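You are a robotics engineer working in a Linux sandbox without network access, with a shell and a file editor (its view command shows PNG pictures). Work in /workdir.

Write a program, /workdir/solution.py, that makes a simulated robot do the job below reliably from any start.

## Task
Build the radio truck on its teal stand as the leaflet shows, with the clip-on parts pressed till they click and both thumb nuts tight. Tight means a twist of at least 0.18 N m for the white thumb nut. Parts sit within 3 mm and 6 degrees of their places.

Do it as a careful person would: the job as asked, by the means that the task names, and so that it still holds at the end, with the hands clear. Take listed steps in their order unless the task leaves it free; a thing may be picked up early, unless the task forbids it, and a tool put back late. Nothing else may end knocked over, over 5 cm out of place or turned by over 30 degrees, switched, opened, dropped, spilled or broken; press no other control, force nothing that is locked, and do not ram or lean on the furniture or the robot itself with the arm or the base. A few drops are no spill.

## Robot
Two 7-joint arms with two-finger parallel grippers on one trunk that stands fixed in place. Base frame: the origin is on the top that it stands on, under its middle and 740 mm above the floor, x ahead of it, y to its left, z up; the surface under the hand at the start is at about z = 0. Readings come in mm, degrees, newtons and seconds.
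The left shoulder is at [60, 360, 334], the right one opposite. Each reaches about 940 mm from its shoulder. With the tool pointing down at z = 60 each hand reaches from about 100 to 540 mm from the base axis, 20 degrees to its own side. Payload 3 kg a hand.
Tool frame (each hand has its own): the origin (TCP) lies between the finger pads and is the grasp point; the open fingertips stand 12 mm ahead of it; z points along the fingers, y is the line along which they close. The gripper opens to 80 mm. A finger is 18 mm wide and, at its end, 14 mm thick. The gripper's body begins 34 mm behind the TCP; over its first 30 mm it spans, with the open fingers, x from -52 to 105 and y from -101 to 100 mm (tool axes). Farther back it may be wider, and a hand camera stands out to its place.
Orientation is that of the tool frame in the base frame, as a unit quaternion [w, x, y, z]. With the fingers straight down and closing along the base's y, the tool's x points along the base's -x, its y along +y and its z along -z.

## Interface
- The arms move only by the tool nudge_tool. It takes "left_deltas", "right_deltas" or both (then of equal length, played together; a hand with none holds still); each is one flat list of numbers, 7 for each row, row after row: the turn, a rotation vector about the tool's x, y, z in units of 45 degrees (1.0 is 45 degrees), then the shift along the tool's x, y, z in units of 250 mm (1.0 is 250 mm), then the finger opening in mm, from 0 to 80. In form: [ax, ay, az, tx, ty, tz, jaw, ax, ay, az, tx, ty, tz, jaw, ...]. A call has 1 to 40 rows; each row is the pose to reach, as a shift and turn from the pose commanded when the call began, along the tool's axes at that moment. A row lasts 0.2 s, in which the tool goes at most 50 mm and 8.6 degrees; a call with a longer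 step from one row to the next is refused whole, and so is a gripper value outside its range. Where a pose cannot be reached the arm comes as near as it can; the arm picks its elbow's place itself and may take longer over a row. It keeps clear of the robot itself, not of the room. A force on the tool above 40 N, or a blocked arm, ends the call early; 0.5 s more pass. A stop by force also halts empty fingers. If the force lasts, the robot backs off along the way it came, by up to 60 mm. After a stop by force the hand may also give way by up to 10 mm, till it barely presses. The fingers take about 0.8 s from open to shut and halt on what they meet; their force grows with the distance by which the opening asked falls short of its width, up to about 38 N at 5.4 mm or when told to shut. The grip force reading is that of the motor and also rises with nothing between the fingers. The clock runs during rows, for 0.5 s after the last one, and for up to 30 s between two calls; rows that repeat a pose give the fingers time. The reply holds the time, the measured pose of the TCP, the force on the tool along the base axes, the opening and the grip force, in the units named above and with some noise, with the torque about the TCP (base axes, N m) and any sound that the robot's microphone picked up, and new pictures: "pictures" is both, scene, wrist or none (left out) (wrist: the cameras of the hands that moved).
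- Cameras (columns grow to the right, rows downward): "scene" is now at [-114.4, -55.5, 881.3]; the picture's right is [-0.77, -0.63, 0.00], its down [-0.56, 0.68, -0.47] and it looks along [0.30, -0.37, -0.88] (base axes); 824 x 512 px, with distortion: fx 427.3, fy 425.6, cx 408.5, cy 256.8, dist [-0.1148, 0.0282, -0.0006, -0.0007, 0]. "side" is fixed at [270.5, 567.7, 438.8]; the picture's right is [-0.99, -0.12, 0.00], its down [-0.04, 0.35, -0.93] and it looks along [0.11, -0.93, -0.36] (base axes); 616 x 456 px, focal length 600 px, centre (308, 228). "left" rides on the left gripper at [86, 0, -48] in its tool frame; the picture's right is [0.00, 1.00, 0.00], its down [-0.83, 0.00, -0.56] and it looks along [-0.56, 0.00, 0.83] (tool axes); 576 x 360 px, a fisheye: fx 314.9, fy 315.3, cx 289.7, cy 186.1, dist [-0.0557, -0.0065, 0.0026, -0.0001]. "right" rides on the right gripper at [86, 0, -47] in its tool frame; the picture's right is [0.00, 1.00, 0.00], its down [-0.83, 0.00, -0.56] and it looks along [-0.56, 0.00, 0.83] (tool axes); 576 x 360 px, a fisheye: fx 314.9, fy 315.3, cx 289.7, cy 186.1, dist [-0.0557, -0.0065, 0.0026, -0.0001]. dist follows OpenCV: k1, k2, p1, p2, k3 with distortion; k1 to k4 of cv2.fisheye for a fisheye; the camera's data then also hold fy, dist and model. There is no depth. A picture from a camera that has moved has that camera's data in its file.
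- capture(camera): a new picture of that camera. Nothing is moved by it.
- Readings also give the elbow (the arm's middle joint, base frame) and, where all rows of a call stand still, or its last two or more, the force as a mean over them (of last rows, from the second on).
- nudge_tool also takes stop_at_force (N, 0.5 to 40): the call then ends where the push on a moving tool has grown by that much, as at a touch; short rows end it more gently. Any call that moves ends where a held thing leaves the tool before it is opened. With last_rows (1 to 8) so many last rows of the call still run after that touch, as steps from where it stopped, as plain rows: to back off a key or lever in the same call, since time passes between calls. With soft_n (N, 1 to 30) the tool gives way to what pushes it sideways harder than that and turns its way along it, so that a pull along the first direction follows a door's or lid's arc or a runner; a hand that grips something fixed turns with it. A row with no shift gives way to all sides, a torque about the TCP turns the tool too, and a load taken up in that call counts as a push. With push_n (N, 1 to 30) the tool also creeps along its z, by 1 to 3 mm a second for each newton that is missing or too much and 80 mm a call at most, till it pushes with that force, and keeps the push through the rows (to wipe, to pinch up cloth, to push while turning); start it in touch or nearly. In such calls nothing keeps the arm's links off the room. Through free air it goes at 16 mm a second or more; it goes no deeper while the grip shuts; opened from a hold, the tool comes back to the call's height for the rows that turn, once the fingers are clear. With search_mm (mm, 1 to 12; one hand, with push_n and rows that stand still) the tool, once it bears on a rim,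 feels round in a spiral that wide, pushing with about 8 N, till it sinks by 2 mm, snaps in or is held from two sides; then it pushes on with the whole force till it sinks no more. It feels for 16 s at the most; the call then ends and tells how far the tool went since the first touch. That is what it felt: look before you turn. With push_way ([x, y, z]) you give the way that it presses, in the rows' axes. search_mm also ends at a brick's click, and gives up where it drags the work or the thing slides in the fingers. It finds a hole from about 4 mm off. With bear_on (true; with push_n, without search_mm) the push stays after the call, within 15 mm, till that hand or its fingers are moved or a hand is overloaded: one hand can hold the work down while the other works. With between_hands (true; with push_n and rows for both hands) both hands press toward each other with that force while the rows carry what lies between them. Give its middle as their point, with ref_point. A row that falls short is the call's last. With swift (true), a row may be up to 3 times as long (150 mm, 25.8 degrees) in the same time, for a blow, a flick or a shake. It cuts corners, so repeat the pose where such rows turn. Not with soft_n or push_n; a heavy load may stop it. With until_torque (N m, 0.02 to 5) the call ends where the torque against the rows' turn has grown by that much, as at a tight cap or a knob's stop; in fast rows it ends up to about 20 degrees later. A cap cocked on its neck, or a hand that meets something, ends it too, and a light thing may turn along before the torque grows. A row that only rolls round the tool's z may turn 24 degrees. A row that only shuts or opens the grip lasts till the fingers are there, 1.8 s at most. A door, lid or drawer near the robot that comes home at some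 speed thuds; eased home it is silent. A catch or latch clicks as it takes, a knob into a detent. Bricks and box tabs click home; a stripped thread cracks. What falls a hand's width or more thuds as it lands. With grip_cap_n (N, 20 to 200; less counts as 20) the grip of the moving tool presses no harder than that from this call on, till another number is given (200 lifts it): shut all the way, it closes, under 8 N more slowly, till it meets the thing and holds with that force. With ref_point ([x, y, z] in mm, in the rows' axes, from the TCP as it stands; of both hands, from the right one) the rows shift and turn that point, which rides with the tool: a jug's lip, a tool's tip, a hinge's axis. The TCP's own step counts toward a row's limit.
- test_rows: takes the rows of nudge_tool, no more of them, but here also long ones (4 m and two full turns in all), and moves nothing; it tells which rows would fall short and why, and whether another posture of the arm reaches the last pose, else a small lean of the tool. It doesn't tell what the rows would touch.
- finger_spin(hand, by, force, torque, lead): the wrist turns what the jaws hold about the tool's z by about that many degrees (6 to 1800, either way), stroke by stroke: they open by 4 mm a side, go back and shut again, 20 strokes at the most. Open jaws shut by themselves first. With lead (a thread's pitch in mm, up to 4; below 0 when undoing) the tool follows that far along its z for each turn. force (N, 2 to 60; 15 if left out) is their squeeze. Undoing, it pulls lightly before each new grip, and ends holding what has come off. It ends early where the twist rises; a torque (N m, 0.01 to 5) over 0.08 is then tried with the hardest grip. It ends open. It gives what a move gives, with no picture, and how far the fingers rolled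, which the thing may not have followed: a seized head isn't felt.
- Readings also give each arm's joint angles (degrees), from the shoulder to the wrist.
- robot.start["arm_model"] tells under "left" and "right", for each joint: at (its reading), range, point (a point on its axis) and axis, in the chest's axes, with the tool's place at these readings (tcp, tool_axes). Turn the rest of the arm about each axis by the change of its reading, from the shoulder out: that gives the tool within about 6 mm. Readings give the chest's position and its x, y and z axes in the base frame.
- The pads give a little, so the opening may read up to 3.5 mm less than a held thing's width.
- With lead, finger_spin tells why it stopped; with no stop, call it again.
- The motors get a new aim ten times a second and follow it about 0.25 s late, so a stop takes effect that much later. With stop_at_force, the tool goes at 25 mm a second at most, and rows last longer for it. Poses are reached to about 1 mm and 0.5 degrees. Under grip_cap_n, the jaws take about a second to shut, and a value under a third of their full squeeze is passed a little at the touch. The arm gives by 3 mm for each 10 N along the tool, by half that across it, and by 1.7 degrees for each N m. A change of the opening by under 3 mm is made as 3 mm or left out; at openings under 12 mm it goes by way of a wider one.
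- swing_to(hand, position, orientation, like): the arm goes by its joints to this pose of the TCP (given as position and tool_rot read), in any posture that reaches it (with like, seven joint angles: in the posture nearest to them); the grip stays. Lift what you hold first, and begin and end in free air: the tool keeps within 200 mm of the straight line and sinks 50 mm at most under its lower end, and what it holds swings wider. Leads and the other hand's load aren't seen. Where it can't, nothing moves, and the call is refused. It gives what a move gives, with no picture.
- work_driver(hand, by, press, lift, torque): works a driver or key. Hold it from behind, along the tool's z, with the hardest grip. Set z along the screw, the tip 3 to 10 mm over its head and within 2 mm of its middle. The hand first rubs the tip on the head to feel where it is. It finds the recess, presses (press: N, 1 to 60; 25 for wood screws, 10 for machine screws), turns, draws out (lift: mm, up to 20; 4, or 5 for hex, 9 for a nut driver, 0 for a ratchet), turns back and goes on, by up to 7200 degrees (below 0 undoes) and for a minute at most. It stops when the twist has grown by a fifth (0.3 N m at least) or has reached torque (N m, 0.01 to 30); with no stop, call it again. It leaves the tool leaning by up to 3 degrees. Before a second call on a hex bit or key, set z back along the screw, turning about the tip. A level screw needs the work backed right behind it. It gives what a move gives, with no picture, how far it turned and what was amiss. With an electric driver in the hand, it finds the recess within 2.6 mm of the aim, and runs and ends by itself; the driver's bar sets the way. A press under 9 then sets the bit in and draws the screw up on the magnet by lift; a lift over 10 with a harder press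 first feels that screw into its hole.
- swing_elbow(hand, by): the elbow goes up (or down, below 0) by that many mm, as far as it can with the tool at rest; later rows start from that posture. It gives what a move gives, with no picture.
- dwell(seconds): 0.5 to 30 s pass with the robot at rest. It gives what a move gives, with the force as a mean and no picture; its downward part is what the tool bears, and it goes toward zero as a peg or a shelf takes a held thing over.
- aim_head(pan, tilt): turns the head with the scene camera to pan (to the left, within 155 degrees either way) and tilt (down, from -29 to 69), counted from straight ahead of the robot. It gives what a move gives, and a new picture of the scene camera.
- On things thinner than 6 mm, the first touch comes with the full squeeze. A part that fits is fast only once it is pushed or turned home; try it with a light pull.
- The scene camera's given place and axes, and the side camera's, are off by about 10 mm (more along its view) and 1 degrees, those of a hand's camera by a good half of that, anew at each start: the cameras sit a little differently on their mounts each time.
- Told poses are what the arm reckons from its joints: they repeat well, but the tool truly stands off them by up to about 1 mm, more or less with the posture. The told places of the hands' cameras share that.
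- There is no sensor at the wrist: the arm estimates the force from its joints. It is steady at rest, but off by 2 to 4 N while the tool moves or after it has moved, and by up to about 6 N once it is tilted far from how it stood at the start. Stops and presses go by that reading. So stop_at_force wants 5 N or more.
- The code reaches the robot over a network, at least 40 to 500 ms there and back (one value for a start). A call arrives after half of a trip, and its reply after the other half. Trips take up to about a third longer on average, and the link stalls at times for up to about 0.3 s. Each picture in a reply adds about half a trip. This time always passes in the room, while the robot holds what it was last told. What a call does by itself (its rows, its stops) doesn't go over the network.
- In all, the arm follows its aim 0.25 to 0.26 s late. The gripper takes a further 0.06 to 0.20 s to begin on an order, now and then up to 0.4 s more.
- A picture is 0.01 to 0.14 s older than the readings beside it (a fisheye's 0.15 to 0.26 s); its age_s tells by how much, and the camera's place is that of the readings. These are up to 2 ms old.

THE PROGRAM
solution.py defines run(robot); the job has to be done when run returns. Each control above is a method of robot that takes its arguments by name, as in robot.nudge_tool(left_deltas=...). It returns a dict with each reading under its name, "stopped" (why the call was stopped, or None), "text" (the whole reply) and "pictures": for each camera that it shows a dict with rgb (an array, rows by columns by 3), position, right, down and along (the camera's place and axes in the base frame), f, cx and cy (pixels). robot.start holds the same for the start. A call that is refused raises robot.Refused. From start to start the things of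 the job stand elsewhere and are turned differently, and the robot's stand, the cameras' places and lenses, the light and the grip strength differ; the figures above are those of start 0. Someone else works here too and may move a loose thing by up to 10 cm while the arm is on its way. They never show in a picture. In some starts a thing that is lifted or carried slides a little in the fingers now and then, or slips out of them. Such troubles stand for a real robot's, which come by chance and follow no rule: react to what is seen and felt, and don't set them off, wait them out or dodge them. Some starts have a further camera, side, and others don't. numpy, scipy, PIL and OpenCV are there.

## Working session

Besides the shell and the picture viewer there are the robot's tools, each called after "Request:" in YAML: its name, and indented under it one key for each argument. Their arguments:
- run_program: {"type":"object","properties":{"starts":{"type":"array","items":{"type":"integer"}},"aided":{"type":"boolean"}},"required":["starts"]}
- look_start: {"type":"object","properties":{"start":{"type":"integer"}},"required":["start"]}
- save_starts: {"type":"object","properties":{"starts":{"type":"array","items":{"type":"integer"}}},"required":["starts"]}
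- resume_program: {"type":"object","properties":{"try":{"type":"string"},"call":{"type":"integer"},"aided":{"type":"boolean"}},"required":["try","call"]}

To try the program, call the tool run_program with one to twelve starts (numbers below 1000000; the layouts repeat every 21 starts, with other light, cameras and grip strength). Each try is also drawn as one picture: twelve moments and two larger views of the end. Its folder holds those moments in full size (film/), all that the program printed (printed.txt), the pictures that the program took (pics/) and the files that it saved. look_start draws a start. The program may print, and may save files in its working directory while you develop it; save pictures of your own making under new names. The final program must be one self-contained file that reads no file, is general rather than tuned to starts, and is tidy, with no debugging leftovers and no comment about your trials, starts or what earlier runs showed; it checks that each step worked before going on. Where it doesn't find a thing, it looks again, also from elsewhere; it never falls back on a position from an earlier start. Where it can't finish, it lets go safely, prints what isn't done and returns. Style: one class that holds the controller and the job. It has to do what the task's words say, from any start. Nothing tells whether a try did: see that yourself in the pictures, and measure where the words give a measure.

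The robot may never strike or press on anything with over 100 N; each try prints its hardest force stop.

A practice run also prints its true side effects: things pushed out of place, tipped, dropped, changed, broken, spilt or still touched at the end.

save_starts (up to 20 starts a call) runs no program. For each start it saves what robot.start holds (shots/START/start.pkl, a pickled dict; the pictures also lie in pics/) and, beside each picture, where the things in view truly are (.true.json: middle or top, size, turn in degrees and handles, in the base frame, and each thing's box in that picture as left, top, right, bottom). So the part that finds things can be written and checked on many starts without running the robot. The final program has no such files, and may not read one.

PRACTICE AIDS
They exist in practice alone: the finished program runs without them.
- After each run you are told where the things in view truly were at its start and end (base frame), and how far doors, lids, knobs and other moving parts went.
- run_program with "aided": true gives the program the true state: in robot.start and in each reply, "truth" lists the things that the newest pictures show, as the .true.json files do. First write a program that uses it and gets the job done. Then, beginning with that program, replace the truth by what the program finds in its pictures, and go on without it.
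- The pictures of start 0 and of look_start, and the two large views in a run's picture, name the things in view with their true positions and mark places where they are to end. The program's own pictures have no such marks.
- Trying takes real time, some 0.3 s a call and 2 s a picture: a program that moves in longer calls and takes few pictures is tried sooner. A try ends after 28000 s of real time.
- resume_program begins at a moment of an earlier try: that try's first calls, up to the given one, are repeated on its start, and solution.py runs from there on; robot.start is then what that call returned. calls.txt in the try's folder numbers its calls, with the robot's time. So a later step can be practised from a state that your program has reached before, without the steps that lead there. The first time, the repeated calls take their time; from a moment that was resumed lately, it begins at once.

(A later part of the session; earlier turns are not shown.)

Request:
resume_program:
  try: "047_start1"
  call: 748

```text
start 1: the program ran to its end; ended at 2638 s after 426 calls; force stops 1, the hardest at 40 N; side effects: none; picture: runs/048_start1/film.png
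truly, at the start (base frame, mm): truck chassis middle [195.0, -251.0, 33.0], turned 110.0 degrees; truck battery middle [469.0, 296.0, 9.0], turned -65.0 degrees; plain axle middle [124.0, 156.0, 27.0], turned -150.0 degrees; geared axle middle [359.0, 279.0, 27.0], turned -130.0 degrees; truck body middle [342.0, -358.0, 18.0], turned 83.0 degrees; spare wheel middle [403.0, 153.0, 9.0], turned -148.0 degrees; truck motor middle [425.0, 62.0, 10.0], turned 23.0 degrees; radio receiver middle [214.0, 17.0, 8.0], turned 114.0 degrees; truck bumper middle [328.0, -166.0, 7.0], turned -1.0 degrees; bull bar middle [434.0, -66.0, 13.0], turned -112.0 degrees; white thumb nut middle [402.0, -2.0, 7.0], turned 54.0 degrees; white thumb nut middle [182.0, -33.0, 7.0], turned -31.0 degrees; truck seat middle [243.0, -70.0, 17.0], turned -95.0 degrees; roll bar middle [219.0, 302.0, 6.0], turned 157.0 degrees; truck aerial middle [469.0, 158.0, 46.0], turned -107.0 degrees; exhaust stack middle [295.0, 126.0, 7.0], turned 124.0 degrees
truly, at the end (base frame, mm): truck chassis middle [325.0, 0.0, 67.0], turned -90.0 degrees; truck battery middle [479.0, 276.0, 9.0], turned -63.0 degrees; plain axle middle [325.0, -71.0, 53.0], turned -90.0 degrees; geared axle middle [326.0, 72.0, 53.0], turned -90.0 degrees; truck body middle [325.0, 2.0, 74.0], turned -90.0 degrees; spare wheel middle [326.0, 90.0, 79.0], turned 136.0 degrees; truck bumper middle [326.0, 115.0, 49.0], turned -90.0 degrees; bull bar middle [325.0, -114.0, 62.0], turned -90.0 degrees; white thumb nut middle [326.0, 90.0, 95.0], turned -106.0 degrees; white thumb nut middle [325.0, -90.0, 95.0], turned -18.0 degrees; truck seat middle [325.0, 12.0, 91.0], turned -91.0 degrees; roll bar middle [325.0,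 49.0, 100.0], turned 90.0 degrees; truck aerial middle [341.0, -52.0, 134.0], turned -107.0 degrees; exhaust stack middle [309.0, -52.0, 109.0], turned -48.0 degrees; truck cab middle [325.0, 0.0, 97.0], turned -91.0 degrees; roof beacon middle [309.0, 0.0, 128.0], turned 3.0 degrees
9 -0.0] [0.48 0.59] SLID
1034 grip [-0.1 0.0 -0.2 0.0 0.1 -0.0] [0.56 0.40] 
1036   stopped row 3 (left hand): touch
1037 pushed [0.4 -2.6 0.5] [-2.1 -1.8 19.2]
1040 grip [-0.4 -0.0 -0.3 -0.0 0.2 0.0] [0.62 0.58] 
1042 grip [-0.1 -0.0 -0.1 -0.0 0.0 0.0] [0.65 0.58] 
1044   stopped row 3 (left hand): touch
1045 pushed [0.9 -2.4 1.2] [-0.1 -0.1 23.8]
1048 grip [-9.0 -0.0 4.0 0.0 11.1 -0.0] [0.10 0.71] SLID
1050 grip [0.2 0.0 0.2 -0.0 0.1 0.0] [0.59 0.61] 
1052   stopped row 2 (left hand): touch
1053   stopped row 34 (left hand): touch
1053 pushed [0.3 -1.4 3.4] [-0.3 3.7 1.5]
1061   stopped row 2 (left hand): touch
1064 == beacon right 0.13 [0 0 15 0 0 0] 8.00 4.00 [0 0]
1073 shut 14.00 14.60 30.60 [0.3 0.1 0.1 -0.1 -0.0 -0.3]
1077 grip [-0.0 0.1 -0.1 -0.0 -0.0 -0.0] [0.41 0.33] 
1078 grip [0.1 0.1 -0.0 -0.0 -0.2 -0.0] [0.40 0.38] 
1080 grip [-0.2 -0.1 0.1 0.0 0.6 0.0] [0.55 0.50] 
1082 grip [0.2 -0.0 -0.1 0.0 0.5 -0.0] [0.52 0.49] 
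1084   stopped row 3 (right hand): touch
1085 pushed [-0.2 0.1 -1.6] [-2.0 -3.1 15.7]
1088 grip [-0.4 -0.0 -0.3 -0.0 0.3 0.0] [0.33 0.31] 
1090 grip [-0.2 -0.0 -0.1 -0.0 0.0 0.0] [0.28 -0.02] 
1093 pushed [-0.2 0.5 -1.4] [-3.7 -5.0 19.0]
1096 grip [-0.3 -0.0 -0.2 -0.0 0.1 0.0] [0.46 0.31] 
1098 grip [0.1 -0.0 0.0 -0.0 0.0 0.0] [0.40 0.18] 
1101 pushed [-0.6 0.3 -1.4] [-3.8 -5.2 21.2]
1111 == beacon right 0.13 [0 0 15 0 0 0] 8.00 4.00 [0 0]
1117 shut 14.00 14.60 31.20 [0.2 0.1 0.1 0.1 0.1 -0.2]
1122 grip [-0.6 0.0 -0.3 0.0 0.2 -0.0] [0.52 0.56] 
1123 grip [-0.2 0.1 0.1 0.0 0.3 0.0] [0.52 0.51] 
1125 grip [0.1 0.0 0.1 0.0 0.2 -0.0] [0.38 0.34] 
1127 grip [-0.2 0.0 -0.1 0.0 0.3 -0.0] [0.39 0.47] 
1130 pushed [0.7 0.5 1.9] [-4.8 -8.0 25.7]
1133 grip [-0.0 0.0 0.2 -0.0 0.3 -0.0] [0.37 0.40] 
1135 grip [-0.3 0.0 -0.1 -0.0 0.2 -0.0] [0.34 0.30] 
1138    heard: snap
1138 pushed [0.3 -0.3 -1.2] [-4.1 -6.5 19.8]
1143 inspect beacon True [0.2 -0.3 0.6 -0.1 0.0 0.0] [0.61 88] 0.78
1143 -- beacon 437s
1143 == beacon left 0.16 [0 0 15 0 0 0] 8.00 4.00 [0 0]
1148 == beacon left 0.16 [0 0 15 0 0 0] 8.00 4.00 [0 0]
1154 shut 13.80 14.60 30.90 [-0.0 -0.3 -0.0 0.0 -0.0 -0.1]
1159 grip [-0.2 0.1 -0.1 -0.0 -0.2 0.0] [0.51 0.51] 
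1160 grip [-0.1 0.1 0.0 -0.0 0.1 -0.0] [0.51 0.51] 
1162 grip [-0.0 0.1 0.0 -0.0 -0.2 -0.0] [0.50 0.47] 
1164 grip [0.1 0.0 0.0 0.0 0.2 -0.0] [0.47 0.47] 
1167    heard: snap
1167 pushed [0.5 -0.3 -1.0] [-1.8 3.1 16.6]
1172 inspect beacon True [-0.2 -1.1 -0.2 -0.0 0.0 -0.1] [0.56 74] 0.40
The truck is built.
calls 1174 460 s
```

```bash
cd /workdir; grep -v "grip.*[0-9]\] $" runs/048_start1/printed.txt | sed -n 1,75p | cut -c1-170
```

```text
748 -- roll bar 3s
748 shift roll bar right 3.07 3.96 [179.97 203.29]
757 shut 48.90 50.60 30.70 [0.6 -0.5 0.2 -0.0 -0.2 -0.2]
768 == roll bar right 3.96 [-10 0 33 0 -48 0] 8.00 4.00 [48 48]
774 shut 49.10 50.60 30.80 [-0.3 -0.1 -0.3 0.3 -0.1 0.0]
787    heard: snap
787 pushed [1.0 1.6 -2.6] [1.2 4.1 15.2]
792 inspect roll bar True [-1.5 0.4 0.5 -0.2 -0.3 -0.4] [0.69 231] 0.66
792 -- seat 51s
792 == seat left 0.22 [0 0 15 0 0 0] 8.00 4.00 [0 0]
801 shut 33.80 33.80 31.20 [-0.1 0.3 0.0 -0.0 0.0 -0.0]
812   stopped row 3 (left hand): touch
813    heard: snap
813 pushed [0.2 0.6 1.9] [-5.0 10.2 23.8]
818 inspect seat True [0.7 0.3 1.0 -0.1 -0.3 -0.2] [0.71 110] 0.57
818 -- exhaust 77s
818 == exhaust right 3.15 [-10 0 19 0 -56 0] 8.00 4.00 [33 56]
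827 shut 12.70 14 31.00 [-0.6 0.0 0.1 -0.3 0.1 0.2]
846 shift exhaust left 1.39 2.39 [259.10 -262.26]
849   stopped stopped (left hand): the force on the tool passed its limit at 40 N (the readings are from afte
855 shut 13.00 14 30.80 [0.2 0.1 0.1 -0.0 0.0 -0.2]
865 == exhaust left 2.39 [-10 0 20 0 -48 0] 8.00 4.00 [41 48]
872 shut 12.70 14 30.40 [-0.2 -0.3 -0.1 -0.3 0.1 -0.0]
885 pushed [0.6 -4.0 2.1] [-3.7 -3.8 23.3]
893    heard: snap
893 pushed [0.3 -2.0 -1.8] [-3.5 2.1 18.3]
898 inspect exhaust True [0.4 -0.8 0.6 0.0 0.1 -0.0] [0.56 108] 0.79
898 -- aerial 154s
898 == aerial right 0.20 [0 0 90 0 0 0] 8.00 4.00 [0 0]
907 shut 5.20 5.80 30.50 [-0.1 0.3 0.1 -0.2 -0.0 0.1]
919    heard: snap
919 pushed [1.3 0.8 -0.7] [0.6 0.0 15.9]
924 inspect aerial True [0.4 0.0 0.3 -0.1 -0.0 0.0] [0.57 194] 0.77
924 -- cab 177s
924 == cab left 0.15 [-9 0 32 0 -8 0] 8.00 4.00 [8 8]
943 shut 53.00 53.60 30.90 [-0.3 -0.2 0.1 -0.0 -0.2 0.1]
956 pushed [0.1 -0.8 -0.4] [-1.8 6.3 17.0]
964    heard: snap
964 pushed [0.2 0.2 -1.1] [-0.7 8.5 18.6]
969 inspect cab True [0.3 -0.2 -0.9 0.0 0.2 0.1] [0.83 245] 0.63
969 -- beacon 224s
969 == beacon left 0.13 [0 0 15 0 0 0] 8.00 4.00 [0 0]
976 shut 14.00 14.60 31.50 [0.3 -0.4 -0.2 -0.2 -0.3 -0.0]
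989 pushed [0.4 -1.0 -1.5] [-2.9 2.1 10.9]
992 grip [2.0 0.0 -4.0 -0.0 17.9 0.0] [0.02 0.52] SLID
996   stopped row 3 (left hand): touch
997 pushed [0.8 -1.9 2.1] [1.7 0.8 27.8]
1000 grip [-4.8 -0.0 1.1 -0.0 4.0 0.0] [0.27 0.67] SLID
1004   stopped row 2 (left hand): touch
1005   stopped row 33 (left hand): touch
1005 pushed [0.1 -0.8 3.7] [-0.4 2.8 0.3]
1016 == beacon left 0.13 [0 0 15 0 0 0] 8.00 4.00 [0 0]
1018 == beacon left 0.13 [0 0 15 0 0 0] 8.00 4.00 [0 0]
1024 shut 14.00 14.60 30.80 [-0.1 -0.1 0.1 0.2 -0.1 -0.0]
1032 grip [1.1 0.0 -1.9 0.0 23.9 -0.0] [0.48 0.59] SLID
1036   stopped row 3 (left hand): touch
1037 pushed [0.4 -2.6 0.5] [-2.1 -1.8 19.2]
1044   stopped row 3 (left hand): touch
1045 pushed [0.9 -2.4 1.2] [-0.1 -0.1 23.8]
1048 grip [-9.0 -0.0 4.0 0.0 11.1 -0.0] [0.10 0.71] SLID
1052   stopped row 2 (left hand): touch
1053   stopped row 34 (left hand): touch
1053 pushed [0.3 -1.4 3.4] [-0.3 3.7 1.5]
1061   stopped row 2 (left hand): touch
1064 == beacon right 0.13 [0 0 15 0 0 0] 8.00 4.00 [0 0]
1073 shut 14.00 14.60 30.60 [0.3 0.1 0.1 -0.1 -0.0 -0.3]
1084   stopped row 3 (right hand): touch
1085 pushed [-0.2 0.1 -1.6] [-2.0 -3.1 15.7]
1093 pushed [-0.2 0.5 -1.4] [-3.7 -5.0 19.0]
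1101 pushed [-0.6 0.3 -1.4] [-3.8 -5.2 21.2]
1111 == beacon right 0.13 [0 0 15 0 0 0] 8.00 4.00 [0 0]
1117 shut 14.00 14.60 31.20 [0.2 0.1 0.1 0.1 0.1 -0.2]
1130 pushed [0.7 0.5 1.9] [-4.8 -8.0 25.7]
1138    heard: snap
1138 pushed [0.3 -0.3 -1.2] [-4.1 -6.5 19.8]
```

View /workdir/runs/048_start1/film.png

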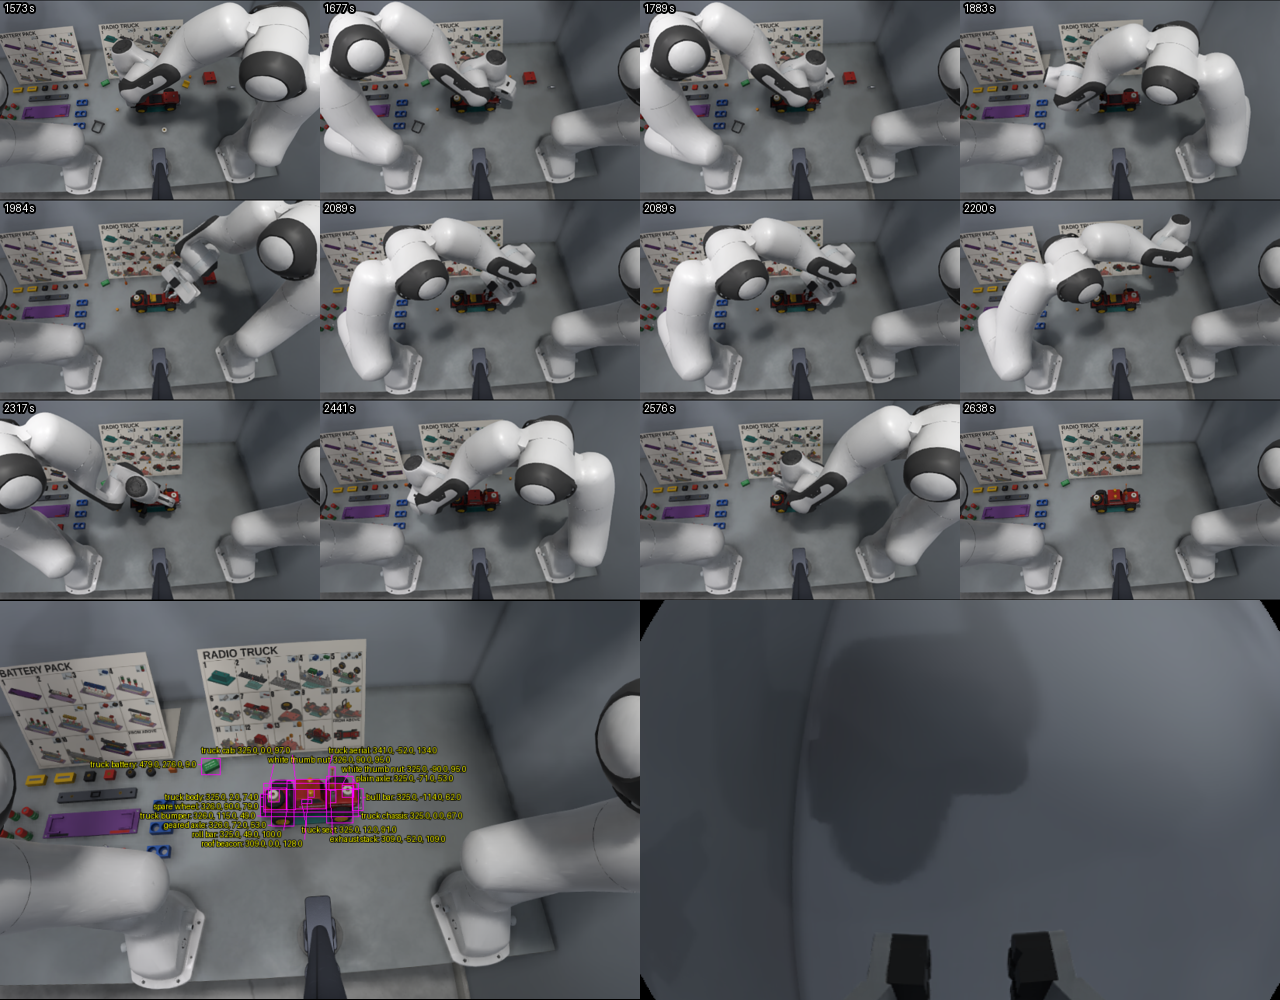

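```bash
cd /workdir
cd dev; python show.py 048 986 992 1082 1088 1090 1098 1127 1135 -k beacon -z 3 -r 70 -c 4 -m 200
```

```text
(no output)
```

View /workdir/m1.png

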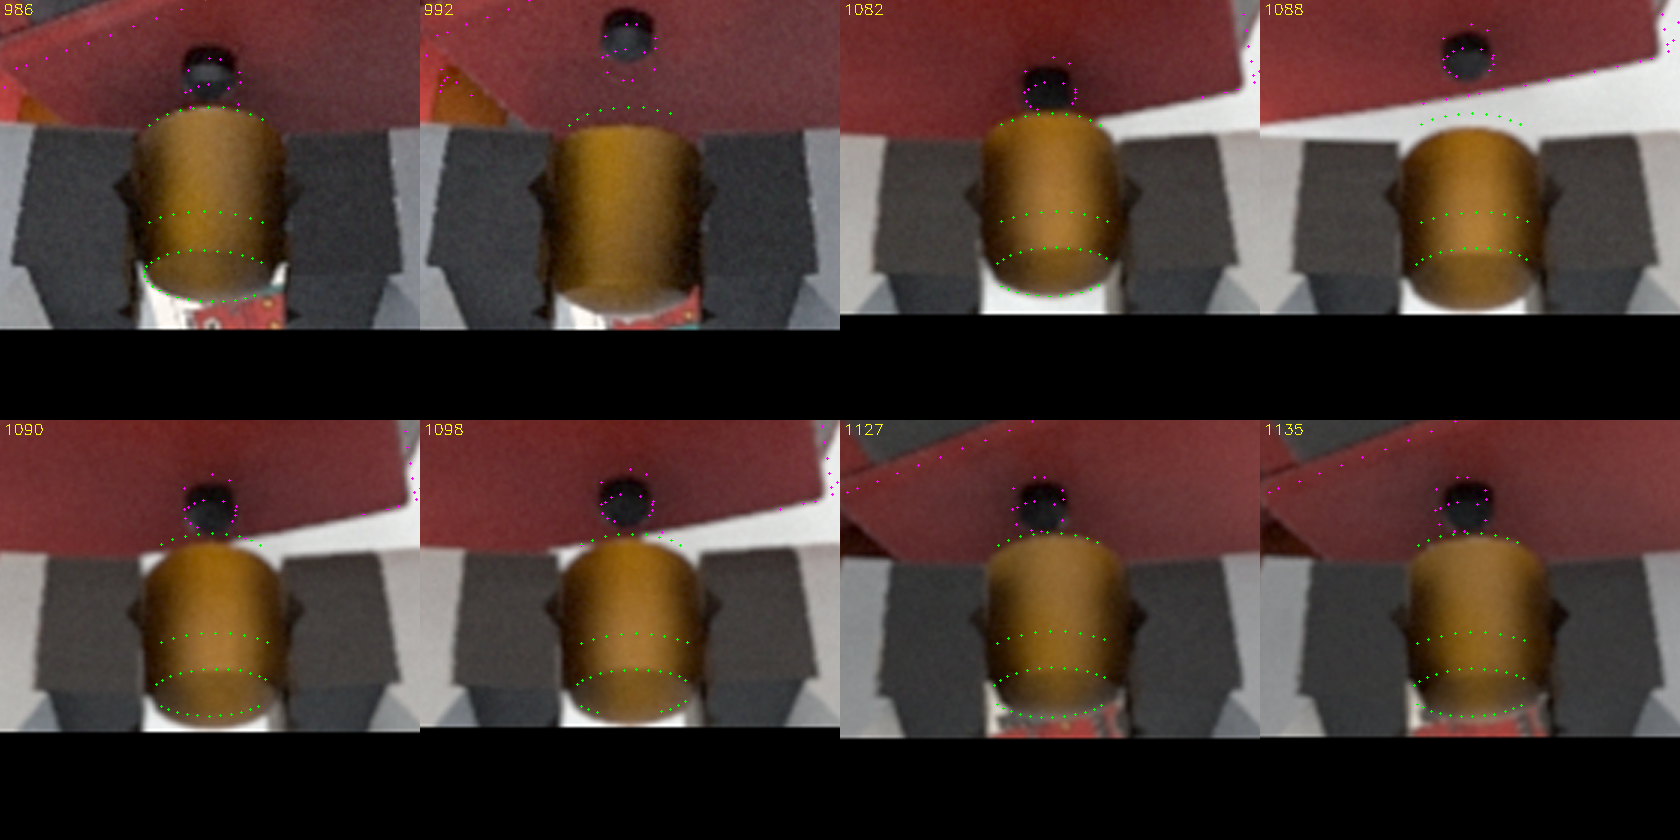

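```bash
cd /workdir; sed -n 844,851p runs/048_start1/calls.txt; grep -n "^849" runs/048_start1/printed.txt | cut -c1-300; cat > solution.py <<'E'
def run(robot):
    s=robot.start; print(s.get('text','')[:900])
    robot.capture(camera='scene'); robot.capture(camera='left')
E
```

```text
844 2002.8 s nudge_tool
845 2004.2 s nudge_tool
846 2005.6 s nudge_tool
847 2012.3 s swing_to
848 2014.7 s swing_to
849 2016.9 s swing_to
850 2019.2 s swing_to
851 2020.9 s nudge_tool
33:849   stopped stopped (left hand): the force on the tool passed its limit at 40 N (the readings are from afte
```

Request:
resume_program:
  try: "048_start1"
  call: 849

```text
start 1: the program ran to its end; ended at 2018 s after 2 calls; force stops 1, the hardest at 40 N; side effects: none; picture: runs/049_start1/film.png
truly, at the start (base frame, mm): truck chassis middle [195.0, -251.0, 33.0], turned 110.0 degrees; truck battery middle [469.0, 296.0, 9.0], turned -65.0 degrees; plain axle middle [124.0, 156.0, 27.0], turned -150.0 degrees; geared axle middle [359.0, 279.0, 27.0], turned -130.0 degrees; truck body middle [342.0, -358.0, 18.0], turned 83.0 degrees; spare wheel middle [403.0, 153.0, 9.0], turned -148.0 degrees; truck motor middle [425.0, 62.0, 10.0], turned 23.0 degrees; radio receiver middle [214.0, 17.0, 8.0], turned 114.0 degrees; truck bumper middle [328.0, -166.0, 7.0], turned -1.0 degrees; bull bar middle [434.0, -66.0, 13.0], turned -112.0 degrees; white thumb nut middle [402.0, -2.0, 7.0], turned 54.0 degrees; white thumb nut middle [182.0, -33.0, 7.0], turned -31.0 degrees; truck seat middle [243.0, -70.0, 17.0], turned -95.0 degrees; roll bar middle [219.0, 302.0, 6.0], turned 157.0 degrees; truck aerial middle [469.0, 158.0, 46.0], turned -107.0 degrees;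 exhaust stack middle [295.0, 126.0, 7.0], turned 124.0 degrees
truly, at the end (base frame, mm): truck chassis middle [325.0, 0.0, 67.0], turned -91.0 degrees; truck battery middle [479.0, 276.0, 9.0], turned -63.0 degrees; plain axle middle [324.0, -72.0, 53.0], turned -91.0 degrees; geared axle middle [326.0, 72.0, 53.0], turned -91.0 degrees; truck body middle [325.0, 1.0, 74.0], turned -91.0 degrees; spare wheel middle [326.0, 89.0, 79.0], turned 135.0 degrees; truck bumper middle [326.0, 114.0, 49.0], turned -91.0 degrees; bull bar middle [324.0, -115.0, 62.0], turned -91.0 degrees; white thumb nut middle [326.0, 90.0, 95.0], turned -106.0 degrees; white thumb nut middle [324.0, -90.0, 95.0], turned -18.0 degrees; truck seat middle [325.0, 11.0, 91.0], turned -90.0 degrees; roll bar middle [325.0, 48.0, 101.0], turned 89.0 degrees; truck aerial middle [469.0, 158.0, 46.0], turned -107.0 degrees; exhaust stack middle [401.0, -428.0, 7.0], turned 0.0 degrees; truck cab middle [458.0, -311.0, 27.0], turned -89.0 degrees; roof beacon middle [310.0, 202.0, 9.0], turned -86.0 degrees
clock: 2017.0
left_position: [686.6, -72.3, 607.7]
left_tool_rot: [0.284, 0.396, 0.868, -0.097]
left_contact_force: [-0.9, 2.5, -2.5]
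left_moment: [-0.25, 0.08, 0.05]
left_gripper_width: 41.6
left_grasp_force: 0.0
left_joint angles: [30.4, 24.1, 4.4, 57.3, 4.0, 64.2, -15.7]
left_elbow: [233.1, 250.9, 588.9]
right_position: [479.9, -360.6, 906.4]
right_tool_rot: [0.382, 0.001, 0.924, 0.0]
right_contact_force: [0.2, 1.8, 3.7]
right_moment: [-0.16, 0.46, 0.03]
right_gripper_width: 29.9
right_grasp_force: 0.1
right_joint angles: [0.4, -14.9, -0.3, 59.8, -0.2, 90.1, 0.2]
right_elbow: [59.1, -359.9, 661.3]
chest position: [-0.1, -0.3, 334.2]
chest axes: [[1.0, -0.0001, 0.0], [0.0001, 1.0, 0.0], [0.0, 0.0, 1.0]]
head pan, tilt: [-3.3, 62.3]
stops so far: 2, the hardest at 40 N
stopped (left hand): the force on the tool passed its limit at 40 N (the readings are from after the stop); the command
```

```bash
cd /workdir && wc src/*.py && ls runs | tail -5 && ls runs/049_start1/pics
```

```text
   176    963   7672 src/10_geo.py
   155   1321   8579 src/20_parts.py
   239   1607  12615 src/30_vision.py
   291   2130  17050 src/35_detect.py
   125    935   6627 src/40_kin.py
   137   1195   8097 src/45_grip.py
   367   2080  19350 src/50_robot.py
   128    920   8044 src/55_find.py
   174   1386  12283 src/60_plan.py
    61    320   2974 src/70_handle.py
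   171   1048   9330 src/75_seat.py
    97    464   4383 src/80_job.py
  2121  14369 117004 total
045_start1
046_start1
047_start1
048_start1
049_start1
947_scene.json
947_scene.png
948_left.json
948_left.png
```

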